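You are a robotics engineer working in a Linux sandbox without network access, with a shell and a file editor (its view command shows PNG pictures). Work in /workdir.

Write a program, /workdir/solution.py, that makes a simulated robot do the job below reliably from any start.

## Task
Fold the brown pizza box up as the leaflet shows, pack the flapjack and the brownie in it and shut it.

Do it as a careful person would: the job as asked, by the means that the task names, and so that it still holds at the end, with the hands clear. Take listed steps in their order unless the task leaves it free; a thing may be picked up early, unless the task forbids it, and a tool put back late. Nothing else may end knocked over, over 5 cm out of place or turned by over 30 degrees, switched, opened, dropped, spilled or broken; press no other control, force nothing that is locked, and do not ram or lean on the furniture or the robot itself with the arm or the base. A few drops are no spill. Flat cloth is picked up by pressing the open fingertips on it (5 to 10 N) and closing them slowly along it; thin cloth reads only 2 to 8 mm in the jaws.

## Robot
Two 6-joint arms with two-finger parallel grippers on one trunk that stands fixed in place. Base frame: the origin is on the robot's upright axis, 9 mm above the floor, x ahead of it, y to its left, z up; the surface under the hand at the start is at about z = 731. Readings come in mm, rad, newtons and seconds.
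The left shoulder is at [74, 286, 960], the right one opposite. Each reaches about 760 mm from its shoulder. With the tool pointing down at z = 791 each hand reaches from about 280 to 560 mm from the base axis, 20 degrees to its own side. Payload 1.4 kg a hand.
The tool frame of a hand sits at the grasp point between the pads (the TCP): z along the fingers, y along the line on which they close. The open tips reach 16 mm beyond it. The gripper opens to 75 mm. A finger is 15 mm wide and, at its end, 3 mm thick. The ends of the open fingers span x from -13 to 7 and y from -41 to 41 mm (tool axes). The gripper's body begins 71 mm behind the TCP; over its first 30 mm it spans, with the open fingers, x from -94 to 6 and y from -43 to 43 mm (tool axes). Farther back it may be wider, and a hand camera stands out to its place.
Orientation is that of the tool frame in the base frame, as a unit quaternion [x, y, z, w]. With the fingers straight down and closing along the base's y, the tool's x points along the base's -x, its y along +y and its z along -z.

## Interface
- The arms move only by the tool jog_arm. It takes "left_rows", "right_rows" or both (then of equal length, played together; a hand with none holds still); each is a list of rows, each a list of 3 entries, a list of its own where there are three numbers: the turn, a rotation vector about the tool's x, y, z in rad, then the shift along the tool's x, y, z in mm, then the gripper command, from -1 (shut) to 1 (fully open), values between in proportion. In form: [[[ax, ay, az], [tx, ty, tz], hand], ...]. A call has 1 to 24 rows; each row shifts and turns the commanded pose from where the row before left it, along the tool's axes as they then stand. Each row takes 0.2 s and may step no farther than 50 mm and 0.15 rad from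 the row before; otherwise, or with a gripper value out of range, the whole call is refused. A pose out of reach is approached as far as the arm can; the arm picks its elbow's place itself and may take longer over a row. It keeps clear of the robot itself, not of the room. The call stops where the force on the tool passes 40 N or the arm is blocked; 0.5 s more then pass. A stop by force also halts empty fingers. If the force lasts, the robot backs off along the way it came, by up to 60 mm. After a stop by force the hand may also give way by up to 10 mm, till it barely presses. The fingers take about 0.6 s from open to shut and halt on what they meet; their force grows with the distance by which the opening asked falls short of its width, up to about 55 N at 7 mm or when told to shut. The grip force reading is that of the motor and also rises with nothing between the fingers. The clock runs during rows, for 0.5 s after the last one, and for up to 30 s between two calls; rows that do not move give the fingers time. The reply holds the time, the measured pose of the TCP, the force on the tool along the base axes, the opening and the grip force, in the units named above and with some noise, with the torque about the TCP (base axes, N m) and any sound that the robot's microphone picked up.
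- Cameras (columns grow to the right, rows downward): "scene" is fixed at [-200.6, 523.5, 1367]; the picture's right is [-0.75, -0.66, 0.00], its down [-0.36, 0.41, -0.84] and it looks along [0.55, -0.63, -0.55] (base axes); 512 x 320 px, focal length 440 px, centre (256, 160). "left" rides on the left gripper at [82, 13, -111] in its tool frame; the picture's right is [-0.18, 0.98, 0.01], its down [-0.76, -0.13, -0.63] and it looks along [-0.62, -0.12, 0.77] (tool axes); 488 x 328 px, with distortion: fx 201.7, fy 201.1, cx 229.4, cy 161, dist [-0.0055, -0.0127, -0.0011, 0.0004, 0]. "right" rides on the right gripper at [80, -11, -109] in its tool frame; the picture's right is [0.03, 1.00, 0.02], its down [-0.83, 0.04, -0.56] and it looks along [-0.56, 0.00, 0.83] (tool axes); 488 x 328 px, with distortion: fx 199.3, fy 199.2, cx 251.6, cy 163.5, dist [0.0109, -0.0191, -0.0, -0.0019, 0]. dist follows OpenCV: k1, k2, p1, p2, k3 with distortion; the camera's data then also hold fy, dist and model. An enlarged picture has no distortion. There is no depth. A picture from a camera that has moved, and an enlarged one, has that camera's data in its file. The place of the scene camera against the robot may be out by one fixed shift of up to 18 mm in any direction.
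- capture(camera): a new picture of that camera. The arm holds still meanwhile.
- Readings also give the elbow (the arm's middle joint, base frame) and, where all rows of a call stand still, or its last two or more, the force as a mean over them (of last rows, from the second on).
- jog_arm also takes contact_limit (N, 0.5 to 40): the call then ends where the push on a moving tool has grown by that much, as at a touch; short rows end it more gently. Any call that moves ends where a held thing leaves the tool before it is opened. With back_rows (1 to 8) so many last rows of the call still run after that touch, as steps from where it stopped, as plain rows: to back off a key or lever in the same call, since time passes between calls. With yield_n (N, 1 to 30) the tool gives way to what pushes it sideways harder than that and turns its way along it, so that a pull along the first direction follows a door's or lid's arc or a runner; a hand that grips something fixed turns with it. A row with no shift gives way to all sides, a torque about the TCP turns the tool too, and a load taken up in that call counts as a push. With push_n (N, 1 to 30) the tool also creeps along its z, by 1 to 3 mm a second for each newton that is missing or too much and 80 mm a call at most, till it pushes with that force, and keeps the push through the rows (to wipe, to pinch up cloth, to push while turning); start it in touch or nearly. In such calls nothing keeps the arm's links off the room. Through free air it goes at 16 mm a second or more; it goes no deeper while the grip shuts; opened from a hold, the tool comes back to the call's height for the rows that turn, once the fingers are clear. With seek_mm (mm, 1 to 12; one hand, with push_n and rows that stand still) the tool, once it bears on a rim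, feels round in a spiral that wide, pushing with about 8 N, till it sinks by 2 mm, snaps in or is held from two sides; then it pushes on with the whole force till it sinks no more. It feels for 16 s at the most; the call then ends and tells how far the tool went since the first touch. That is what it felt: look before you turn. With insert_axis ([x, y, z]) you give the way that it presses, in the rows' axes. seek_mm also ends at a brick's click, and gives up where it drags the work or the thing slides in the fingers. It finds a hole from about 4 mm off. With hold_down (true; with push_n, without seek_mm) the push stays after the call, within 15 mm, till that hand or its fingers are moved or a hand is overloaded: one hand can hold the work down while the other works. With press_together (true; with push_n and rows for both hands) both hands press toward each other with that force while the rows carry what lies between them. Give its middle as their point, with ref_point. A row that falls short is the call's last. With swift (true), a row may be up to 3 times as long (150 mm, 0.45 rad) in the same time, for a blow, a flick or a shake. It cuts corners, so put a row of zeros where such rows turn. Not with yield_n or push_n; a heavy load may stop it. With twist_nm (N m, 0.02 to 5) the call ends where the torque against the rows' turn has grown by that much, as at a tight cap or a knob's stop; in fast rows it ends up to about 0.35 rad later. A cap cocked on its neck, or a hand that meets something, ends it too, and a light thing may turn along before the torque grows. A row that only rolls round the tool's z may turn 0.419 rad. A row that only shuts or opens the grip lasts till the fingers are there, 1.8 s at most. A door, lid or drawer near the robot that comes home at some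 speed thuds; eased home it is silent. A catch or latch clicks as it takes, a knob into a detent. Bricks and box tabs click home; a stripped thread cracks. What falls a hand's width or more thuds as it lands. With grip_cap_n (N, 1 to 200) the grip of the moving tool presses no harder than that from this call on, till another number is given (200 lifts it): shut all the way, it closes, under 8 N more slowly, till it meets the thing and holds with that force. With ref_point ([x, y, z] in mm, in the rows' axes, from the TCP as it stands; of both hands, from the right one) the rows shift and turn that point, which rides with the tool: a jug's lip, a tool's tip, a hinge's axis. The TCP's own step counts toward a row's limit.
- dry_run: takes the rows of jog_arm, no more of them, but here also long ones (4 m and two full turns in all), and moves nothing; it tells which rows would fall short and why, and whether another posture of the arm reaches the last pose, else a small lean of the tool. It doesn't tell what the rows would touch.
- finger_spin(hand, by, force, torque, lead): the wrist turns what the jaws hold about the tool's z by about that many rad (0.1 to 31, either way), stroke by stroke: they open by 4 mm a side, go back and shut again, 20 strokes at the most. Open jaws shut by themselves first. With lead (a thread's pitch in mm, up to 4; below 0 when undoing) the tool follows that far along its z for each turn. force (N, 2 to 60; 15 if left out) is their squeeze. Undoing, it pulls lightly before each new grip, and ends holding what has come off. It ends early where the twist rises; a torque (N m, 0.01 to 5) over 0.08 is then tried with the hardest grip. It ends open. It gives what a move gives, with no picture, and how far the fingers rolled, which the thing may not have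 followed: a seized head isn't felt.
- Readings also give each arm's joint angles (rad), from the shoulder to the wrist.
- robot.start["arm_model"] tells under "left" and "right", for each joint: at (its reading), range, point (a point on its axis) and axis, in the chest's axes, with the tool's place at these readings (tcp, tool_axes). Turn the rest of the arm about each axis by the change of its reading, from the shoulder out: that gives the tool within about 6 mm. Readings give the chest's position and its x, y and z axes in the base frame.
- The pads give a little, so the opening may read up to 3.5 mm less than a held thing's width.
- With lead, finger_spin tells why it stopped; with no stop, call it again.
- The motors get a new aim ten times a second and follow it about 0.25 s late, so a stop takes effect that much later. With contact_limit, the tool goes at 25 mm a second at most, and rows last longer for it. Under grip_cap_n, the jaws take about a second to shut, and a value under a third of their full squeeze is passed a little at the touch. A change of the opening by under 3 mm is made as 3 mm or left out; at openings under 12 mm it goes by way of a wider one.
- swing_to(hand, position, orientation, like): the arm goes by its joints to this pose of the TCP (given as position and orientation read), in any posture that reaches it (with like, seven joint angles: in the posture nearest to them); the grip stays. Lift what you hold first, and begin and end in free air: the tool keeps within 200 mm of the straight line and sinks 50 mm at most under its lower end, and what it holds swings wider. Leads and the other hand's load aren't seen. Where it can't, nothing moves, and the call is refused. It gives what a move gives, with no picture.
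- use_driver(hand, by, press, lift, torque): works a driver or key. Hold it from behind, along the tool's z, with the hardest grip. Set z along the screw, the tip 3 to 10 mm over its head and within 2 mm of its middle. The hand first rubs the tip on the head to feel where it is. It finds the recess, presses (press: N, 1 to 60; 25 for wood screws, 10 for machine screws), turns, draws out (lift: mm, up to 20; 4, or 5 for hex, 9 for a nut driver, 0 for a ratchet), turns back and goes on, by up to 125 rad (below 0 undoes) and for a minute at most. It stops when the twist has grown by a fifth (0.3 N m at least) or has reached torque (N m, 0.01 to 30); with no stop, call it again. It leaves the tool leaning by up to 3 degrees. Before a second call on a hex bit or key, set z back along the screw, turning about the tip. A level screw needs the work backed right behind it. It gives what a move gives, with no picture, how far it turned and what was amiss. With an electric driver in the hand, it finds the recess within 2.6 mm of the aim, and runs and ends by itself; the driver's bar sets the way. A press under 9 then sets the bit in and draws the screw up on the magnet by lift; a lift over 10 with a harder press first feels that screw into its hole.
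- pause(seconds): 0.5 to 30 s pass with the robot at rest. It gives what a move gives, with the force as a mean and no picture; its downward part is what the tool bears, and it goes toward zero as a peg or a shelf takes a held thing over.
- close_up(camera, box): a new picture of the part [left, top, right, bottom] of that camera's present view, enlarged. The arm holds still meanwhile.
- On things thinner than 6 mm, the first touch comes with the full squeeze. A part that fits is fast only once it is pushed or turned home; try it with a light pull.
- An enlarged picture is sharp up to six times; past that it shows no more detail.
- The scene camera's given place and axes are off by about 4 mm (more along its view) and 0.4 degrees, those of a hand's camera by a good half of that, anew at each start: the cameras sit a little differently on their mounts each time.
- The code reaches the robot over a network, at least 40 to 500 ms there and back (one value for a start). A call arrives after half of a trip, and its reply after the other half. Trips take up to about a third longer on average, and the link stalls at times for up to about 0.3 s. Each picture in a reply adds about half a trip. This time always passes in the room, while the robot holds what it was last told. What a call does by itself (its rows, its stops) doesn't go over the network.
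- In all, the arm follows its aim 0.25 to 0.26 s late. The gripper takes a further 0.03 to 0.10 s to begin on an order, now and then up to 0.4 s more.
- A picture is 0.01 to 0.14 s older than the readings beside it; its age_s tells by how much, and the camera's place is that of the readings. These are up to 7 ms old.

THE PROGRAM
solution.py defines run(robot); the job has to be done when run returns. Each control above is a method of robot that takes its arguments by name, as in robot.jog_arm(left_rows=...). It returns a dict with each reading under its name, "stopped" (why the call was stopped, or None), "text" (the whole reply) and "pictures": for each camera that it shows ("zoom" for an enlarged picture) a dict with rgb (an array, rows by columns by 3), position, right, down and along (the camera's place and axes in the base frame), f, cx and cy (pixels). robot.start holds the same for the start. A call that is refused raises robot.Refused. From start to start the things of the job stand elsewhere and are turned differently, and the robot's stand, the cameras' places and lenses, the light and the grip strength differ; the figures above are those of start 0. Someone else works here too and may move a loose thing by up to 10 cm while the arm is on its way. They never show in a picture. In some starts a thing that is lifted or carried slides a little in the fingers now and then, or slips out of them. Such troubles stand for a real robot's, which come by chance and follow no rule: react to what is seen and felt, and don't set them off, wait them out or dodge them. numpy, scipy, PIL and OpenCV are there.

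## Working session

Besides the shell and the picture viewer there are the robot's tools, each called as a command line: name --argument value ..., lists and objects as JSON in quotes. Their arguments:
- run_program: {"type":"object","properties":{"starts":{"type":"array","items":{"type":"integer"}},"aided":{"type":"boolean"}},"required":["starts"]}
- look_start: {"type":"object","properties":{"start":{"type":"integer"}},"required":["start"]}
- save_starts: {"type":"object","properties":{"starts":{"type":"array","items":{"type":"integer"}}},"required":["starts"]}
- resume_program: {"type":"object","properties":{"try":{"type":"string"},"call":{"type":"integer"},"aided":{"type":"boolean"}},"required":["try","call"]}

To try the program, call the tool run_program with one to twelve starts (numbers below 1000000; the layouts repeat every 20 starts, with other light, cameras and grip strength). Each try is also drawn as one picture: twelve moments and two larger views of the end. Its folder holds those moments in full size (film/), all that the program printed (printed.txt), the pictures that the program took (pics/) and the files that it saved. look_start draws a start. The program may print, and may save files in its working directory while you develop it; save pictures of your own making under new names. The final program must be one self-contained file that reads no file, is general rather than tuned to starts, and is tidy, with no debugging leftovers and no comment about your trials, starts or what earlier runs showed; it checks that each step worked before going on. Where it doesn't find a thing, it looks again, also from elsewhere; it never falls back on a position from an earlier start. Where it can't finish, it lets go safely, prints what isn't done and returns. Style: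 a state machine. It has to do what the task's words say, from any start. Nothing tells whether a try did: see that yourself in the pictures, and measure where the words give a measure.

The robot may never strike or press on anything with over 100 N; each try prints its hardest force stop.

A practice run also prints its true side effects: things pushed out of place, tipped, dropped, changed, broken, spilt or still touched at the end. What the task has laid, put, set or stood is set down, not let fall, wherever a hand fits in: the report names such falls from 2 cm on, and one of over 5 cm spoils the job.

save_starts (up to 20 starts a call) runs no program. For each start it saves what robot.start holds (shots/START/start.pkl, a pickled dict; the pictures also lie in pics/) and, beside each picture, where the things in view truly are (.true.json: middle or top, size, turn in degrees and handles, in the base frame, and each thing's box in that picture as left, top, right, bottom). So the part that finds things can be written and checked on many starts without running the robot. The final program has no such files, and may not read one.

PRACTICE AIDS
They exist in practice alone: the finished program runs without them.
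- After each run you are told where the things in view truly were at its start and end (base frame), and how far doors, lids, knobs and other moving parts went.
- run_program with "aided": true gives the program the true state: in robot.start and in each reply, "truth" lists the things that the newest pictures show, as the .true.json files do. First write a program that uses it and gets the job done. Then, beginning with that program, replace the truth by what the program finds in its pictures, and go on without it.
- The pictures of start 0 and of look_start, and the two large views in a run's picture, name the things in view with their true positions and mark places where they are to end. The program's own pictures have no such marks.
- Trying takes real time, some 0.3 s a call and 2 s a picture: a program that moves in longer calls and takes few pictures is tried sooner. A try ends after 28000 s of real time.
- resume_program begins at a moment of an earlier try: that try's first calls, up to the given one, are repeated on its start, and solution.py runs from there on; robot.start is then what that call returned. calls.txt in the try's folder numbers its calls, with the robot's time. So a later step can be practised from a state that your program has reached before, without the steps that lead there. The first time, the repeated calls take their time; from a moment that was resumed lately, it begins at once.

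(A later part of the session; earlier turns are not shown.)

```bash
cd /workdir && ls && wc -l dev/*.py && cat dev/job.py
```

```text
__pycache__
build.py
d.sh
dev
ed.py
feas.py
mock.py
my
old
pics
runs
shots
show.py
solution.py
start0
   151 dev/arm.py
    92 dev/belief.py
    82 dev/box.py
    63 dev/clear.py
   144 dev/dbg.py
   437 dev/fold.py
   205 dev/job.py
   133 dev/kin.py
   213 dev/look.py
    95 dev/pack.py
   257 dev/rig.py
   298 dev/see.py
    20 dev/truth.py
    14 dev/viz.py
  2204 total
from fold import *  #DEV
from pack import *  #DEV
from collections import Counter

PRY_GRIPS = (17, 20, 14, 18, 22, 16)
MOST_TURNS = 16

# Where the middle of the box's floor has to lie (x, y, yaw in degrees: least, most) for both hands to have room.
ZONES = {"walls": ((370, -225, -1), (398, -120, 12)), "lid": ((360, -100, -1), (382, -50, 9))}
# For each panel that is bent over: where along it the hand may work, and where the other one may hold the blank.
GRIPS = {
    "side+": ((-30, -55), [(-45, 60)]),
    "side-": ((-30, -55), [(25, 60), (0, 75)]),
    "wing+": ((25, 0), [(-45, -195), (-45, -175)]),
    "wing-": ((25, 0, -20), [(35, -180), (15, -170)]),
    "flap": ((0, 25), [(-35, -200), (-35, -185)]),
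}


class Job:
    """The state machine. A state goes by what was last measured: it gives True if its step is done, and otherwise
    makes one stroke toward that and measures again."""

    def __init__(self, robot):
        self.rig = Rig(robot)
        self.board, self.nearest, self.strokes = None, None, Counter()
        self.state, self.turns, self.upset = 0, 0, False

    STATES = (
        ("survey", "find the box and the board"),
        ("sides", "fold up the sides"),
        ("ears", "fold in the ears"),
        ("front_wall", "fold up the front wall"),
        ("inner_wall", "roll in the inner wall and lock its tabs"),
        ("lid_edges", "fold up the lid's wings and flap"),
        ("back_wall", "fold up the back wall"),
        ("pack", "pack the flapjack and the brownie"),
        ("shut", "shut the lid"),
    )

    def run(self):
        while self.state < len(self.STATES) and self.turns < MOST_TURNS:
            self.turns += 1
            turn_begins(self)  #DEV
            try:
                if self.upset:
                    self.recover()
                if getattr(self, self.STATES[self.state][0])():
                    self.state, self.turns = self.state + 1, 0
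                    stage_done(self)  #DEV
            except (Trouble, self.rig.robot.Refused) as trouble:
                troubled(trouble)  #DEV
                print("While trying to %s: %s" % (self.STATES[self.state][1], trouble))
                self.upset = True
        self.finish()

    def recover(self):
        for arm in self.rig.arms:
            self.rig.back_out(arm)
        if self.board is not None:
            inspect(self.rig, self.rig.right)
        self.upset = False

    def finish(self):
        for move, arm in product((self.rig.back_out, self.rig.park)[not self.upset:], self.rig.arms):
            try:
                move(arm)
            except (Trouble, self.rig.robot.Refused) as trouble:
                print("While clearing the hands: %s" % trouble)
        undone = [words for _, words in self.STATES[self.state:]]
        print("Not done: %s." % "; ".join(undone) if undone else "The box is folded, packed and shut.")

    # Helpers of the states

    def count(self, *stroke):
        """How often this stroke has been made before."""
        self.strokes[stroke] += 1
        return self.strokes[stroke] - 1

    def in_place(self, zone):
        """Gives whether the box lies in a zone, and else drags it there; but never up to the board, and never
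        with its floor much nearer to the table's edge than the blank lay."""
        rig, (low, high) = self.rig, np.array(ZONES[zone]) * [1, 1, np.pi / 180]
        inset = np.array([12, 12, 0.08])
        reach = 1.1 * max(apply(T, [(*corner, 0) for corner in PANELS[name][3]])[:, 1].max()
                          for name, T in panel_frames(rig.angles).items())
        low[0] = max(low[0], self.nearest + 55)
        high[0] = max(high[0], low[0] + 2 * inset[0])
        high[1] = min(high[1], self.board[:, 1].min() - reach)
        low[1] = min(low[1], high[1] - 2 * inset[1])
        place = rig.places[-1]
        if (np.clip(place, low, high) == place).all() or self.count("drag", zone) > 4:
            return True
        drag_box(rig, rig.right, np.clip(place, low + inset, high - inset))
        inspect(rig, rig.right)
        return False

    def stands(self, name, least, angles, dwells, zone):
        """Gives whether a panel rests at least this steeply, and else bends it, farther and longer each time."""
        rig, bends = self.rig, self.strokes["bend", name]
        if rig.angles[name] >= least - 2 * max(bends - 1, 0):
            return True
        if self.in_place(zone):
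            if rig.angles[name] < 13:
                self.pry(name)
            else:
                nth = min(bends, len(angles) - 1)
                bend_over(rig, rig.right, name, *GRIPS[name], angles[nth], dwells[nth])
                inspect(rig, rig.right)
                self.strokes["bend", name] += rig.angles[name] > 0.6 * least
        return False

    def pry(self, name):
        pry_up(self.rig, self.rig.right, name, PRY_GRIPS[self.count("pry", name) % len(PRY_GRIPS)])
        inspect(self.rig, self.rig.right)

    # States

    def survey(self):
        rig = self.rig
        find_box(rig)
        calibrate(rig, rig.right)
        calibrate(rig, rig.left)
        self.board = find_board(rig)
        self.nearest = apply(rig.box(), [(-SIDE_END, v, 0) for v in (-EAR_V, EAR_V)])[:, 0].min()
        return True

    def sides(self):
        return all(self.stands(name, 76, (147, 150), (60, 150), "walls") for name in ("side+", "side-"))

    def ears(self):
        rig = self.rig
        for arm, name in ((rig.right, "back ear+"), (rig.right, "back ear-"), (rig.left, "front ear+"), (rig.left, "front ear-")):
            if rig.angles[name] < 66:
                if self.in_place("walls"):
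                    tuck_ear(rig, arm, name, min(145 + 8 * self.count("tuck", name), 161))
                    inspect(rig, arm)
                return False
        return True

    def front_wall(self):
        rig = self.rig
        if rig.angles["front"] > 45:
            return True
        if self.in_place("walls"):
            height = Stance(rig, "front").on_edge(front_shape(rig), 0)[1]
            if height < 6.5:
                self.pry("inner")
            else:
                (lift_front if height < 24 else raise_front)(rig)
                inspect(rig, rig.left)
        return False

    def inner_wall(self):
        rig = self.rig
        if rig.rigid:
            return True
        if self.in_place("lid"):
            if roll_and_lock(rig):
                rig.angles.update(LOCKED)
                rig.former, rig.rigid = {}, tuple(LOCKED)
            inspect(rig, rig.left)
        return False

    def lid_edges(self):
        return (all(self.stands(name, 88, (163, 168), (10, 60), "lid") for name in ("wing+", "wing-"))
                and self.stands("flap", 50, (120, 132, 144), (0, 0, 0), "lid"))

    def back_wall(self):
        rig = self.rig
        if rig.angles["back"] > 22:
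            return True
        if self.in_place("lid"):
            (lift_lid if lid_end(rig)[1] < 30 else raise_back)(rig)
            inspect(rig, rig.left)
        return False

    def pack(self):
        rig = self.rig
        if not self.strokes["pack",] and not self.in_place("lid"):
            return False
        self.count("pack")
        bars = find_bars(rig, self.board)
        loose = [bar for bar in bars if not any(lies_in(rig, bar, slot) for slot in SLOTS)]
        if not loose:
            return True
        pack_bar(rig, loose[0], next(slot for slot in SLOTS if not any(lies_in(rig, bar, slot) for bar in bars)))
        inspect(rig, rig.left)
        return False

    def shut(self):
        rig = self.rig
        if rig.angles["back"] > 78 and abs(rig.angles["back"] + rig.angles["lid"] - 182) < 6:
            return True
        shut_lid(rig)
        rig.wait(5)
        inspect(rig, rig.left)
        return False


LOCKED = dict.fromkeys(FRONT + ("side+", "side-", "front ear+", "front ear-"), 90.0)


def run(robot):
    Job(robot).run()
```

```bash
cd /workdir && cat dev/rig.py
```

```text
from belief import *  #DEV
from clear import *  #DEV
from itertools import product
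from contextlib import contextmanager, suppress

PARKED = np.array([-0.25, 0.1, 1.6, 1.3, 1.57, 0.0])
RAISED = np.array([0.25, 1.45, 1.25])       # shoulder, elbow and wrist with the hand high above everything
ARMS_APART = 24.0
MOST_LACK = 13.0


class Rehearsed(Exception):
    """Ends the rehearsal of a stroke, with the room that the hands would lack."""


class Rig(Belief):
    """Moves both arms and keeps them clear of each other, of the robot, of the box and of the other things."""

    def __init__(self, robot):
        super().__init__(robot.start)
        self.robot, self.heard, self.things, self.rehearsing = robot, "", {}, False

    # Motion

    def send(self, aims, rest=1, **options):
        """Plays the arms' aims together, and some rows of rest. Card that springs away from a finger stops
        the robot as a lost load would; the move then goes on from there."""
        aims = {arm: arm.spaced(its) for arm, its in aims.items()}
        count = max(map(len, aims.values())) + rest
        aims = {arm: its + its[-1:] * (count - len(its)) for arm, its in aims.items()}
        for first in range(0, count, 24):
            rows = {arm.side + "_rows": [arm.row(*aim) for aim in its[first:first + 24]] for arm, its in aims.items()}
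            reply = self.robot.jog_arm(**rows, **options)
            for arm in self.arms:
                arm.read(reply)
            if reply.get('heard'): debug('! sound', reply['heard'])  #DEV
            self.heard += reply.get("heard") or ""
            stopped = reply["stopped"] or ""
            if "left the tool" in stopped and not (self.left.holding or self.right.holding):
                debug('!', stopped[:60])  #DEV
                row = re.search(r"row (\d+)", stopped)
                done = first + (int(row[1]) - 1 if row else 0)
                remaining = {arm: aims[arm][done:] if arm in aims else [(arm.aim, arm.opening)] for arm in self.arms}
                for arm in self.arms:
                    arm.aim = arm.q.copy()
                return self.send(remaining, **options)
            if stopped or "out of reach" in reply["text"]:
                for arm in self.arms:
                    arm.let_be()
                raise Trouble("a move was cut short: %s" % (stopped or "out of reach"))

    def play(self, steps, **options):
        for arm, its in steps.items():
            if min(arm.chain.margin(q) for q, _, _ in its) < 0.01:
                debug(min((q for q, _, _ in its), key=arm.chain.margin).round(2).tolist())  #DEV
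                raise Trouble("the %s hand can't reach" % arm.side)
        self.send({arm: arm.aims(its) for arm, its in steps.items()}, **options)

    def go(self, arm, *ways, **options):
        self.play({arm: arm.lines(ways)}, **options)

    def wait(self, seconds):
        for _ in range(int(np.ceil(seconds / 30))):
            reply = self.robot.pause(seconds=float(seconds / np.ceil(seconds / 30)))
            for arm in self.arms:
                arm.read(reply)

    def reset(self, arm):
        """Tells the robot anew, as an absolute pose, that an arm in free air is meant to be where it is."""
        debug('! reset', arm.side, (1000 * (arm.aim - arm.q)).round())  #DEV
        arm.let_be()
        T = arm.chain.pose(arm.aim)
        with suppress(self.robot.Refused):
            arm.read(self.robot.swing_to(hand=arm.side, position=T[:3, 3].tolist(), like=np.insert(arm.aim, 2, 0).tolist(),
                                         orientation=Rotation.from_matrix(T[:3, :3]).as_quat().tolist()))

    def trim(self, arm, within=0.8):
        """Nudges a hand in free air until it is where it was asked to be."""
        for _ in range(5):
            if np.linalg.norm(apply(arm.pose(), TIP) - apply(arm.goal(), TIP)) < within:
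                break
            self.send({arm: [arm.trimmed_aim()]})

    def follow(self, arm, ways, axes, low, high, force, slack=5.0):
        """Goes through the waypoints against a load, which is learned on the way in each waypoint's own axes
        and kept within bounds. The waypoints go along when the box and the hand that holds it give way.
        Gives how many of them were reached."""
        force, holder = np.array(force, float), self.other(arm)
        held = apply(holder.pose(), TIP)
        for reached, (way, R) in enumerate(zip(ways, axes)):
            for tries in range(16, -1, -1):
                pose = frame(origin=(apply(holder.pose(), TIP) - held) * [1, 1, 0]) @ way.pose
                self.go(arm, Way(pose, way.opening, R @ force, way.step, way.at))
                lag = R.T @ (apply(pose, way.at) - apply(arm.pose(), way.at))
                give = (R.T @ arm.chain.jacobian(arm.q, way.at)[:3]) ** 2 @ (1 / STIFFNESS)
                was, force = force, np.clip(force + 0.7 * lag / give, low, high)
                debug("follow", reached, was, lag, (pose - way.pose)[:2, 3], watch(self))  #DEV
                if lag[0] < slack and abs(force[1] - was[1]) * give[1] < slack:
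                    break
                if lag[0] >= slack and (was[0] >= high[0] or not tries):
                    return reached
        return len(ways)

    # Planning

    def other(self, arm):
        return self.left if arm is self.right else self.right

    @contextmanager
    def supposing(self, angles):
        """Lets moves be planned for the box as it is going to be."""
        present, self.angles = self.angles, {**self.angles, **angles}
        try:
            yield
        finally:
            self.angles = present

    def rehearse(self, stroke, place):
        """The room that the hands would lack for a stroke if the box lay at a place. Nothing moves."""
        present, self.places[-1], self.rehearsing = self.places[-1], place, True
        try:
            stroke()
        except Rehearsed as rehearsed:
            return rehearsed.args[0]
        finally:
            self.places[-1], self.rehearsing = present, False

    def cramp(self, spheres, touch=(), aloft=True):
        """By how many mm an arm would lack room from the robot, the box, the other things and the table; aloft,
        also from whatever else may lie on the table."""
        local = np.c_[apply(inverse(self.box()), spheres[:, :3]), spheres[:, 3]]
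        fingers, frames = 2 * len(FINGER), panel_frames(self.angles)
        gaps = panel_gaps(local, frames)
        standing = [gaps[name][:fingers].min() for name, T in frames.items()
                    if touch is not None and name not in touch and T[2, 2] < 0.98]
        heights = local[:, 2] - local[:, 3]
        lacks = [trunk_lack(spheres), 14 - min(gap[fingers:].min() for gap in gaps.values()),
                 58 - heights.min() if aloft else 16 - heights[fingers:].min(), 2 * (9 - min(standing, default=9))]
        lacks += [14 - block_gap(spheres, block) for name, block in self.things.items() if name not in (touch or ())]
        self.why = lacks  #DEV
        return max(0, *lacks)

    def rate(self, arm, plan, options):
        """(lack of room, option, spheres) for each option whose waypoints, plan(option), the arm can reach."""
        for rank, option in enumerate(options):
            worst, filled = 0, []
            for way in plan(option):
                q = arm.joints_for(way.pose)
                aim = q + arm.press_angles(q, way.push)
                worst = max(worst, 120 * (0.15 - min(arm.chain.margin(q), 0.1 + arm.chain.margin(aim))))
                if worst <= MOST_LACK:
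                    spheres = arm_spheres(arm, q, way.opening)
                    filled.append(spheres[spheres[:, 3] > 3.5])
                    worst = max(worst, 0 if way.on_box else self.cramp(spheres, way.touch, False),
                                trunk_lack(arm_spheres(arm, aim, way.opening)) if way.push.any() else 0)
                if worst > MOST_LACK:
                    if os.environ.get('WHY'): print(option, len(filled), round(worst), np.round(getattr(self, "why", 0)), q.round(2).tolist())  #DEV
                    break
            else:
                yield worst + 2 * rank / len(options), option, np.vstack(filled)

    def choose(self, arm, plan, options):
        """The first of the options that leave an arm most room to work alone; the other one is parked."""
        others = arm_spheres(self.other(arm), PARKED, FULL_OPEN)
        best, least = None, MOST_LACK + 2
        for lack, option, spheres in self.rate(arm, plan, options):
            if os.environ.get('WHY'): print(option, lack, sphere_gap(spheres, others))  #DEV
            lack += max(0, ARMS_APART - sphere_gap(spheres, others))
            if lack < least:
                best, least = option, lack
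            if least < 2:
                break
        self.settle(best, least)
        self.park(self.other(arm))
        return best

    def choose_both(self, arm, plan, options, others_plan, others_options):
        """An option for each arm, such that they can work side by side."""
        firsts, seconds = (sorted(self.rate(*its), key=lambda rated: rated[0]) for its in
                           ((arm, plan, options), (self.other(arm), others_plan, others_options)))
        best, least = None, MOST_LACK + 2
        for first, second in sorted(product(firsts[:50], seconds[:50]), key=lambda pair: pair[0][0] + pair[1][0]):
            if first[0] + second[0] >= least:
                break
            if os.environ.get('WHY'): print('pair', first[1], second[1], round(first[0]), round(second[0]), round(sphere_gap(first[2], second[2])))  #DEV
            lack = first[0] + second[0] + max(0, ARMS_APART - sphere_gap(first[2], second[2]))
            if lack < least:
                best, least = (first[1], second[1]), lack
        self.settle(best, least)
        return best

    def settle(self, choice, lack):
        if self.rehearsing:
            raise Rehearsed(lack)
        debug("! choose", "", choice, round(lack, 1))  #DEV
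        if choice is None:
            raise Trouble("the hands have no room to work")

    def travel(self, arm, q, opening=FULL_OPEN, first=False):
        """Takes a hand through free air to these joint angles, over the box and round the other arm,
        which is parked if this one goes first and finds it in the way."""
        other = self.other(arm)
        others = arm_spheres(other, other.q, other.width)

        def raised(q, by):
            return np.r_[q[0], q[1:4] + by * (RAISED - q[1:4]), q[4:]]

        def lack(route):
            passed = (arm_spheres(arm, a + share * (b - a), opening)
                      for a, b in zip(route, route[1:]) for share in np.arange(0.05, 1, 0.1))
            return max(max(self.cramp(spheres), ARMS_APART - sphere_gap(spheres, others)) for spheres in passed)

        best, least = None, np.inf
        for by in (0, 0.2, 0.45, 0.7, 1):
            route = [arm.wanted] + [raised(arm.wanted, by), raised(q, by)] * (by > 0) + [q]
            cost = lack(route) + 2 * by
            if cost < least:
                best, least = route, cost
            if cost < 2 * by + 1:
                break
        if first and least > 4:
            self.park(other)
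            return self.travel(arm, q, opening)
        if least > 10: debug("! travel", arm.side, round(least), max([round(self.cramp(arm_spheres(arm, a + t * (b - a), opening))), i, round(t, 2), np.argmax(self.why).item()] for i, (a, b) in enumerate(zip(best, best[1:])) for t in np.arange(0.05, 1, 0.1).tolist()))  #DEV
        if least > 22:
            raise Trouble("the %s hand has no free way" % arm.side)
        self.play({arm: arm.sweep(best, opening)}, rest=2)

    def park(self, arm):
        if not np.allclose(arm.wanted, PARKED):
            self.travel(arm, PARKED)

    def hover(self, arm, way, height=85.0, first=True):
        """Takes a hand to a height over a waypoint."""
        lift = TABLE + height - apply(way.pose, TIP)[2]
        self.travel(arm, arm.joints_for(frame(origin=lift * UP) @ way.pose), way.opening, first)

    def lift_off(self, arm, height=85.0):
        """Stops pressing, where the hand has got to, and raises it straight up."""
        here = frame(arm.goal()[:3, :3], (arm.pose() if arm.push.any() else arm.goal())[:3, 3])
        lift = max(TABLE + height - apply(here, TIP)[2], 10)
        self.go(arm, Way(frame(origin=6 * UP) @ here, step=10), Way(frame(origin=lift * UP) @ here, step=15))
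        if np.abs(arm.aim - arm.q).max() > 0.075:
            self.reset(arm)

    def back_out(self, arm):
        """Lets go of the card and draws a hand back above the box: along its fingers, or else upward."""
        for back in (-arm.pose()[:3, 2], UP, unit((0.6, 0, 1))):
            here = arm.pose()
            length = (TABLE + 100 - apply(here, TIP)[2]) / max(back[2], 0.6)
            if length > 25:
                ways = [Way(here, min(arm.width + 14, FULL_OPEN), step=4), Way(frame(origin=length * back) @ here, step=8)]
                with suppress(Trouble):
                    self.send({arm: arm.aims(arm.lines(ways))})
            self.reset(arm)
            if length <= 25:
                return
```

```bash
cd /workdir && cat dev/fold.py
```

```text
from look import *  #DEV

CREASE_MOMENT = 200.0       # N mm that it takes to bend a long crease
TILTS = (0, 10, -10, 20, -20, 30, -30, 40, -40)
FRONT = ("front", "top", "inner")
WALL = SIDE_END - SIDE_U
SHUT = 1.0
HEEL = np.array([-94.0, 0.0, -71.0])        # the corner of the gripper's body


def depth_of(name):
    _, point, direction, outline = PANELS[name]
    return np.sort((np.array(outline) - point) @ direction)[-5 if name == "inner" else -1]


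def sprung_back(angle):
    """About where a crease comes to rest after it was bent so far."""
    return 0.57 * (angle - 8)


def on_panel(radius, angle):
    """Place (outward from the crease, above the table) on the outer face of a panel at this angle."""
    return polar(radius, angle) + CARD / 2 * np.array([sin(angle), 1 - cos(angle)])


class Stance:
    """A way for a hand to stand astride a crease that lies on the table, with an outer and an inner finger."""

    def __init__(self, rig, name, along=0, tilt=0, facing=1, lean=0):
        self.rig, self.name, self.along, self.tilt, self.facing, self.lean = rig, name, along, tilt, facing, lean

    def __repr__(self): return str((self.name, self.along, self.tilt, self.facing, self.lean))  #DEV

    def axes(self):
        """Outward, up and along the crease, from the table under it."""
        _, point, direction, _ = PANELS[self.name]
        out = np.array([*direction, 0.0])
        along = np.cross(out, UP)
        return self.rig.box() @ frame(np.c_[out, UP, along], np.r_[point, 0] + self.along * np.abs(along))

    def finger(self, width, which=1):
        """The lower inner corner of the outer (1) or inner (-1) fingertip, in the hand's axes."""
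        return TIP + [-5 * np.sign(self.tilt * self.facing), which * self.facing * width / 2, 0]

    def way(self, place, lean, width, push=(0, 0), which=1, opening=None, step=5.0, touch=None):
        """That fingertip at a place (outward, up), the hand's top leaning outward by some degrees."""
        axes, at = self.axes(), self.finger(width, which)
        y, z = self.facing * np.array([cos(lean), -sin(lean), 0]), -np.array([sin(lean), cos(lean), 0])
        R = np.c_[np.cross(y, z), y, z] @ turn([0, np.radians(self.tilt) * self.facing, 0])
        return Way(axes @ frame(R, np.r_[place, 0] - R @ at), width if opening is None else opening,
                   axes[:3, :2] @ push, step, at, touch)

    def leading(self, place, push=(0, 0), step=5.0, width=SHUT):
        """The back of the inner fingertip at a place."""
        return self.way(place + np.array([2.5, 0]), self.lean, width, push, -1, step=step)

    def swing_axes(self, angle):
        """Onward, toward the crease and along it, for a panel at this angle."""
        return self.axes()[:3, :3] @ turn([0, 0, np.radians(angle + 90)])

    def on_edge(self, shape, bite):
        """The place that lies a bite past the inner wall's edge, for these angles of the three front creases."""
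        T = inverse(self.axes()) @ self.rig.box() @ panel_frames(dict(zip(FRONT, shape)))["inner"]
        return apply(T, (0, INNER_END, 0))[:2] - polar(bite, max(90 - self.lean, sum(shape)))


def stances(rig, name, alongs=(0,), leans=(0,)):
    return [Stance(rig, name, along, tilt, facing, lean)
            for tilt, lean, along, facing in product(TILTS, leans, alongs, (1, -1))]


def pressing_pose(rig, place, heading, tilt, facing, height=CARD):
    """Both open fingertips on a place of the blank, the hand's top tilted toward a heading."""
    back = np.array([cos(heading), sin(heading), 0])
    z = -cos(tilt) * UP - sin(tilt) * back
    y = facing * np.cross(UP, back)
    R = np.c_[np.cross(y, z), y, z]
    return rig.box() @ frame(R, np.r_[place, height] - R @ (TIP - [4 * facing * (tilt > 0), 0, 0]))


def pressing_options(arm, places):
    sign = 1 if arm.side == "left" else -1
    return [(place, sign * heading, tilt, facing) for tilt, place, heading, facing
            in product((0, 15, 30, 38, 45), places, (90, 115, 65, 140, 40, 180), (1, -1))]


def press_down(rig, arm, way):
    rig.go(arm, Way(frame(origin=12 * UP) @ way.pose, step=15), Way(way.pose, step=4),
           Way(way.pose, push=-4 * UP, step=2), Way(way.pose, push=way.push[:3], step=8))


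def take_stand(rig, arm, plan, options, places, force, angles=None):
    """Brings the working hand over its first waypoint and has the other one press the box down at one of the
    places, out of the way of the panels at these angles. Gives the option that was chosen."""
    def hold(option):
        return [Way(pressing_pose(rig, *option), 50, -force * UP, touch=()), Way(pressing_pose(rig, *option, 85), 50)]

    holder = rig.other(arm)
    with rig.supposing(angles or {}):
        option, holding = rig.choose_both(arm, plan, options, hold, pressing_options(holder, places))
    approach(rig, arm, plan(option)[0])
    rig.hover(holder, hold(holding)[0], first=False)
    press_down(rig, holder, hold(holding)[0])
    return option


def drag_box(rig, arm, to):
    """Slides the flat blank toward a place with the open fingertips pressed on its floor."""
    def plan(option):
        shift = lying(*to, TABLE) @ inverse(rig.box())
        pose, above = pressing_pose(rig, *option), pressing_pose(rig, *option, 85)
        return [Way(pose, FULL_OPEN, -14 * UP, touch=()), Way(shift @ pose, FULL_OPEN, -14 * UP, on_box=True),
                Way(above, FULL_OPEN), Way(shift @ above, FULL_OPEN, on_box=True)]

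    option = rig.choose(arm, plan, pressing_options(arm, [(0, -40), (0, 0), (40, -40)]))
    approach(rig, arm, plan(option)[0])
    first, last = plan(option)[:2]
    press_down(rig, arm, first)
    before, path = apply(arm.pose(), TIP), last.pose[:3, 3] - first.pose[:3, 3] + (1e-3, 0, 0)
    shares = np.linspace(0, 1, int(np.linalg.norm(path) / 35) + 2)[1:]
    axes = np.c_[unit(path), np.cross(UP, unit(path)), UP]
    rig.follow(arm, [Way(blend(first.pose, last.pose, share), step=5) for share in shares], [axes] * len(shares),
               (0, -5, -14), (14, 5, -14), (2, 0, -14), 3)
    rig.box_moved(5, 0.05, rig.places[-1] + (apply(arm.pose(), TIP) - before) * [1, 1, 0])
    rig.lift_off(arm)


def carry_box(rig, arm, to):
    """Takes the box by its standing far side and slides it to a place (x, y, yaw)."""
    def plan(stance):
        shift = lying(*to, TABLE) @ inverse(rig.box())
        there = [stance.way((20 + sin(stance.lean) * height, height), stance.lean, 40, step=10) for height in (85, 20)]
        return there + [Way(shift @ way.pose, 40, on_box=True) for way in there]

    stance = rig.choose(arm, plan, stances(rig, "side+", (0, -20, 20), (5,)))
    approach(rig, arm, plan(stance)[0])
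    _, first, _, last = plan(stance)
    rig.go(arm, first, grip_cap_n=200)
    rig.trim(arm, 2)
    rig.go(arm, Way(first.pose, SHUT, step=4), rest=3)
    hold, raised = inverse(arm.pose()) @ rig.box(), frame(origin=4 * UP)
    rig.go(arm, Way(raised @ first.pose, step=2), Way(raised @ last.pose, step=5))
    rig.trim(arm, 2)
    moved = arm.pose() @ hold
    rig.box_moved(4, 0.03, [*moved[:2, 3], np.arctan2(moved[1, 0], moved[0, 0])])
    rig.go(arm, Way(last.pose, step=2), Way(last.pose, 40, step=4))
    rig.lift_off(arm)


def pry_up(rig, arm, name, grip, lean):
    """Lifts a flat panel's edge off the table: the inner finger holds the blank down, the outer one pinches
    the edge, and the hand rolls about the inner one."""
    depth, load = depth_of(name), (-1.5, -26)
    foot = (depth + 6 - FULL_OPEN, CARD)

    def pinching(stance, lean, span, push=load, step=4.5):
        return stance.way(foot, lean, span, push, -1, depth - 2, step)

    def rolled(stance, angle, span):
        reach = on_panel(depth, angle) - (depth - span, CARD)
        return pinching(stance, -np.degrees(np.arctan2(reach[1], reach[0])), np.linalg.norm(reach))

    def plan(stance):
        return [stance.way(foot, lean, FULL_OPEN, (0, load[1]), -1, step=8, touch=()), rolled(stance, 45, 69),
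                stance.way((foot[0], 85), lean, FULL_OPEN, which=-1)]

    stance = rig.choose(arm, plan, stances(rig, name, (0,) if name == "inner" else (0, -25, 25)))
    approach(rig, arm, plan(stance)[0])
    rig.expect({name: 20})
    rig.go(arm, stance.way((foot[0], 10), lean, FULL_OPEN, which=-1, step=12))
    rig.trim(arm)
    rig.go(arm, stance.way(foot, lean, FULL_OPEN, which=-1, step=3), plan(stance)[0])
    rig.go(arm, pinching(stance, lean, 71, step=100), rest=5, grip_cap_n=grip)
    span, caught = arm.width, arm.width > depth + 5
    debug("pry", name, grip, lean, span)  #DEV
    ways = [rolled(stance, angle, span) for angle in (15, 30, 45, 45)] if caught else []
    ways = slow(rig, arm, stance, ways)  #DEV
    rig.go(arm, *ways, pinching(stance, -25 * caught, span - 5, (0, -4), 12),
           stance.way((foot[0], 8), -25 * caught, FULL_OPEN, which=-1))
    rig.lift_off(arm)


def bend_over(rig, arm, name, alongs, holds, to_angle, dwell):
    """Pushes a panel whose edge is off the table round its crease and keeps it there for some seconds,
    while the other hand holds the blank."""
    depth, begin, width = depth_of(name), rig.angles[name], 45
    bite = min(depth * sin(begin), 14)

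    def at(stance, angle, push=0.0):
        place = on_panel(depth, angle) - (0, bite) if angle < 80 else on_panel(depth - 13, angle)
        return stance.way(place, stance.lean, width, polar(push, angle + 90))

    def behind(stance, height):
        return stance.way((depth * cos(begin) + 7, height), stance.lean, width, step=12)

    def plan(stance):
        return [behind(stance, 85), at(stance, begin, 6), at(stance, 90, 8), at(stance, to_angle, 14)]

    stance = take_stand(rig, arm, plan, stances(rig, name, alongs, (12, 5)), holds, 18)
    rig.expect({name: max(sprung_back(to_angle), begin + 5)})
    low = depth * sin(begin) - bite
    rig.go(arm, behind(stance, low + 6))
    rig.trim(arm, 1.5)
    rig.go(arm, stance.way((depth * cos(begin) + 2, low), stance.lean, width, (0, -2 * (low < 2))))
    angles = np.linspace(to_angle, begin + 8, max(int((to_angle - begin) / 16), 0) + 1)[::-1]
    rig.follow(arm, [at(stance, angle) for angle in angles], map(stance.swing_axes, angles),
               (3, 0, -2), (20, 4, 2), (CREASE_MOMENT / depth, 3 * (begin < 50), 0))
    debug("bent", name, watch(rig))  #DEV
    rig.wait(dwell)
    rig.go(arm, *[at(stance, angle) for angle in np.linspace(to_angle, 0.48 * to_angle + 8, 4)])
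    rig.lift_off(arm)
    rig.lift_off(rig.other(arm))


def ear_way(rig, name, angle, heading, tilt, lift=0.0):
    """Shut fingertips against the outer face of an ear that stands on its side wall."""
    _, (u, v), (_, end), _ = PANELS[name]
    T = panel_frames({**rig.angles, name: angle})[name]
    tip = apply(T, [np.sign(u) * (SIDE_U + 27), v + end * 36, -5])
    z = -cos(tilt) * UP - sin(tilt) * np.array([0, end, 0])
    y = unit(np.cross(z, [cos(heading), sin(heading), 0]))
    R = np.c_[np.cross(y, z), y, z]
    return Way(rig.box() @ frame(R, tip + lift * UP - R @ (TIP + [3, 0, 0])), SHUT, step=7)


def tuck_ear(rig, arm, name, to_angle):
    """Swings an ear into the box while the other hand holds it."""
    angles = [*np.linspace(rig.angles[name] - 20, to_angle, 9), to_angle - 25, to_angle - 50]

    def plan(option):
        return [ear_way(rig, name, angles[0], *option, 55)] + [ear_way(rig, name, a, *option) for a in angles[:9:4]]

    outward = 0 if name.endswith("+") else 180
    options = [(outward + off, tilt) for tilt in (0, 15, 25) for off in (0, 30, -30, 60, -60, 90, -90, 135, -135, 180)]
    option = take_stand(rig, arm, plan, options, [(0, -55 * PANELS[name][2][1])], 12)
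    rig.expect({name: sprung_back(to_angle)})
    ways = [ear_way(rig, name, angle, *option) for angle in angles]
    rig.go(arm, *ways[:9], grip_cap_n=200)
    rig.trim(arm, 3)
    debug("ear", name, watch(rig))  #DEV
    rig.go(arm, *ways[9:])
    rig.lift_off(arm)
    rig.lift_off(rig.other(arm))


def front_shape(rig):
    return [rig.angles[name] for name in FRONT]


def rolling(stance, shape):
    """The inner finger on the inner wall, and the outer one clear behind the front wall."""
    place = stance.on_edge(shape, 10)
    return stance.leading(place, width=max((12 - place[0]) / cos(stance.lean), SHUT))


def heeled(stance):
    """Both walls pinched near one end, the hand tilted so that its heel lies on their ridge."""
    return Way(Stance(stance.rig, "front", stance.along, 27).way((1.5, 12), 0, 10).pose, 9, step=3, on_box=True)


def stand_before_front(rig, locking=False):
    def plan(stance):
        ways = [stance.leading((110, 85)), stance.leading(stance.on_edge(shape, 0) + (10, 0)),
                rolling(stance, (60, 20, 20)), rolling(stance, (95, 40, 40))]
        return ways + [rolling(stance, (88, 52, 104)), stance.way((2, 17), 0, 18), heeled(stance)] * locking

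    shape = front_shape(rig)
    options = stances(rig, "front", leans=(24,))
    if locking:
        options = [Stance(rig, "front", along, tilt, 1, 24) for tilt, along in product((0, 7, -7), (-55, -45, -62))]
    return take_stand(rig, rig.left, plan, options, [(0, -45), (-25, -45), (0, -125)], 16, dict.fromkeys(FRONT, 90))


def lift_front(rig):
    """Takes the inner wall's edge, which is just off the table, and lifts the whole front by it."""
    arm, stance = rig.left, stand_before_front(rig)
    edge = stance.on_edge(front_shape(rig), 0)[0]
    rig.expect({"front": 16, "top": 5, "inner": rig.angles["inner"]})
    rig.go(arm, stance.leading((edge + 10, 8), step=12), grip_cap_n=200)
    rig.trim(arm, 1.5)
    rig.go(arm, stance.leading((edge + 3, 1), (0, -2)), stance.leading((edge + 1, 1), (-3, 0)))
    angles = (10, 20, 30, 40, 50)
    rig.follow(arm, [stance.leading(polar(edge - 1 - angle / 12, angle)) for angle in angles],
               map(stance.swing_axes, angles), (1, 0, -2), (8, 3, 2), (2, 2, 0))
    rig.go(arm, stance.leading(polar(100, 30)), stance.leading((115, 30)))
    rig.lift_off(arm)
    rig.lift_off(rig.right)


def raise_front(rig):
    """Pushes the front wall upright by the inner wall, and curls the two creases on top of it."""
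    arm, stance = rig.left, stand_before_front(rig)
    touch = stance.on_edge(front_shape(rig), 11)
    shapes = [(25, 8, 18), (42, 8, 18), (60, 8, 18), (78, 8, 18), (94, 10, 20), (99, 24, 26), (100, 38, 34)]
    shapes = [shape for shape in shapes if shape[0] > min(rig.angles["front"] + 5, 90)]
    rig.expect({"front": 58, "top": 20, "inner": 22})
    rig.go(arm, stance.leading(touch + (8, 0), step=12), grip_cap_n=200)
    rig.trim(arm, 1.5)
    rig.go(arm, stance.leading(touch, (-1.5, 0)))
    rig.follow(arm, [stance.leading(stance.on_edge(shape, 11)) for shape in shapes],
               [stance.swing_axes(sum(shape)) for shape in shapes], (1, -3, -2), (9, 1.5, 2), (2, 1, 0))
    rig.go(arm, stance.leading((0, 88)), stance.leading((50, 80)), stance.leading((70, 95)))
    rig.lift_off(arm, 120)
    rig.lift_off(rig.right)


def roll_and_lock(rig):
    """Rolls the inner wall down over the ears, pinches both walls together, and presses on their ridge with the
    gripper's heel till the tabs click into their slots. Gives whether they did."""
    arm, stance = rig.left, stand_before_front(rig, True)
    touch = stance.on_edge(front_shape(rig), 10)
    shapes = [(70, 26, 26), (78, 33, 35), (81, 39, 46), (82, 44, 58), (83, 46, 74), (85, 48, 89), (88, 52, 104)]
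    shapes = [shape for shape in shapes if sum(shape) > min(sum(front_shape(rig)), 200)]
    rig.expect({"front": 62, "top": 30, "inner": 55})
    rig.go(arm, stance.leading(touch + (10, 4), step=12), grip_cap_n=200)
    rig.trim(arm, 1.5)
    rolled = rig.follow(arm, [rolling(stance, shape) for shape in shapes],
                        [stance.swing_axes(sum(shape)) for shape in shapes], (1, 0, -2), (20, 2.5, 2), (3, 0.5, 0))
    rig.heard = ""
    if rolled == len(shapes):
        rig.go(arm, stance.way((6, 17), 8, 22, (0, -1), step=3))
        rig.go(arm, stance.way((1.5, 15), 0, 10, (-1, 0), opening=9), rest=4)
        tell(rig, 'pinched', arm)  #DEV
        rig.lift_off(rig.right)
        rig.go(arm, heeled(stance))
        for force in range(5, 36, 5):
            if "click" not in rig.heard:
                rig.go(arm, Way(heeled(stance).pose, 9, -min(force, 32) * UP, 5, HEEL), rest=2)
                tell(rig, 'F %d' % force, arm)  #DEV
        rig.go(arm, heeled(stance), stance.way((1.5, 15), 0, 10, opening=9), stance.way((8, 20), 0, 24), rest=3)
    else:
        rig.go(arm, *[rolling(stance, shape) for shape in shapes[rolled::-1]], stance.leading(touch + (15, 10)))
    rig.lift_off(arm, 115)
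    rig.lift_off(rig.right)
    return "click" in rig.heard


def lid_end(rig, radius=LID_V - FLAP_V, lid=None):
    """A place on the lid, from the back wall's foot."""
    back = rig.angles["back"]
    return polar(WALL, back) + polar(radius, back + (rig.angles["lid"] if lid is None else lid))


def lift_lid(rig):
    """Swings the flat lid up by the overhang of its flap, so that its end stays off the table."""
    radius = LID_V - FLAP_V + 0.45 * depth_of("flap") * cos(rig.angles["flap"])

    def plan(stance):
        return ([stance.leading((250, 85), step=12), stance.leading((250, 9), step=12), stance.leading((WALL + radius + 4, 8))]
                + [stance.leading(lid_end(rig, radius, lid), step=10) for lid in (7, 18, 30, 42, 54, 64)])

    stance = take_stand(rig, rig.right, plan, stances(rig, "back", leans=(54, 46)), [(0, 12)], 14)
    ways = plan(stance)
    rig.expect({"lid": 20, "back": 0})
    rig.go(rig.right, ways[1], grip_cap_n=200)
    rig.trim(rig.right, 1.5)
    rig.go(rig.right, *ways[2:])
    debug("lid", watch(rig))  #DEV
    rig.go(rig.right, *ways[-2:3:-1], stance.leading((250, 60), step=10), ways[0])
    rig.lift_off(rig.left)


def raise_back(rig):
    """Reaches under the lid with shut fingers, wedges them under its crease and pushes the back wall upright."""
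    arm, begin = rig.right, rig.angles["back"]

    def plan(stance):
        return [stance.leading((255, 85)), stance.leading((235, 14)), stance.leading((50, 5)),
                stance.leading(on_panel(40, 92), (-8, 0))]

    stance = take_stand(rig, arm, plan, stances(rig, "back", leans=(54, 50)), [(0, 12), (0, 40)], 22, {"back": 90, "lid": 3})
    rig.expect({"back": 33, "lid": 22})
    under = [(WALL, 0) + polar(*place) for place in ((147, 5), (145, 25), (135, 45), (110, 62), (25, 62))]
    rig.go(arm, stance.leading((250, 14), step=15), *[stance.leading(place, step=14) for place in under], grip_cap_n=200)
    if begin < 8:
        rig.trim(arm, 1.5)
        rig.go(arm, stance.way((56, 0), stance.lean, SHUT, (0, -3)), stance.way((51, 0), stance.lean, SHUT, (-6, -2), step=4))
    angles = [angle for angle in (10, 22, 36, 50, 64, 78, 92) if angle > min(begin, 60)]
    rig.follow(arm, [stance.leading(polar(50, a) + (0, 3) if a < 30 else on_panel(44, a)) for a in angles],
               map(stance.swing_axes, angles), (2, 1, -2), (11, 6, 2), (4, 6, 0))
    rig.wait(10)
    rig.go(arm, stance.leading(polar(44, 60), step=8), stance.leading((70, 35), step=12), stance.leading((215, 80), step=20))
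    rig.lift_off(rig.left)


def shut_lid(rig):
    """The right hand pushes the back wall upright with one finger and lays the lid over with the other. The left
    one backs the box meanwhile, then pushes the flap in behind the front wall, and the lid is pressed home."""
    left, right = rig.arms
    behind = max(lid_end(rig)[0] + 45, 110)

    def backing(stance):
        return [stance.leading((16, 85)), stance.leading((16, 32), step=12), stance.way((20, 56), 12, SHUT)]

    def closing(stance):
        return [stance.way((behind, 85), 50, 30), stance.way((behind, 30), stance.lean, 30, step=14),
                stance.way((2, 36), stance.lean, FULL_OPEN), stance.way((2, 36), 10, FULL_OPEN, (-6, -10))]

    def laid_over(lean, push):
        way = back.way((1, 37), lean, FULL_OPEN, push)
        return Way(way.pose, FULL_OPEN, way.push[:3], 5, back.finger(FULL_OPEN, -1))

    with rig.supposing({"back": 90, "lid": 90}):
        front, back = rig.choose_both(left, backing, stances(rig, "front", leans=(38,)),
                                      closing, stances(rig, "back", leans=(66, 58)))
    approach(rig, left, backing(front)[0])
    rig.travel(right, right.joints_for(closing(back)[0].pose), 30)
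    rig.expect({"back": 88, "lid": 93, "flap": 85})
    rig.go(left, backing(front)[1], grip_cap_n=200)
    rig.trim(left, 2)
    rig.go(left, front.leading((1, 32), (-1, 0)))
    rig.go(right, closing(back)[1], back.way((110, 30), back.lean, 30, step=12),
           *[back.way((out, 30), back.lean, FULL_OPEN, step=8) for out in (110, 45)], grip_cap_n=200)
    rig.go(right, *[back.way(on_panel(37, a), back.lean, FULL_OPEN, polar(a / 18, a + 90), step=3) for a in (55, 70, 82, 92)])
    tell(rig, 'upright', right)  #DEV
    rig.go(right, *[back.way((1, 37), lean, FULL_OPEN, (-6, 0), step=4) for lean in (48, 34, 20)], rest=3)
    rig.go(right, back.way((1, 37), 20, FULL_OPEN, (-1, 0)))
    tell(rig, 'eased', right)  #DEV
    rig.go(left, front.leading((18, 36)))
    front.lean = 12
    rig.go(left, front.leading((22, 56)))
    rig.trim(left, 1.5)
    snap(rig, (0, 40, 50), 200)  #DEV
    rig.follow(left, [front.leading((out, 56)) for out in (8, 0, -6, -11)], [front.swing_axes(90)] * 4,
               (0, -1, -2), (8, 1, 2), (1, 0, 0), 2.5)
    tell(rig, 'pushed', left)  #DEV
    snap(rig, (0, 40, 50), 200)  #DEV
    for lean, force in ((16, 2), (13, 5)):
        rig.go(right, laid_over(lean, (-3, -force)))
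    tell(rig, 'pressed', right)  #DEV
    rig.go(left, front.leading((-8, 56)), front.leading((15, 58)))
    for force in (5, 8):
        rig.go(right, laid_over(8, (-1, -force)))
    tell(rig, 'home', right)  #DEV
    rig.go(right, back.way((1, 37), 8, FULL_OPEN), back.way((12, 45), 8, FULL_OPEN))
    rig.lift_off(right, 110)
    rig.lift_off(left, 110)
```

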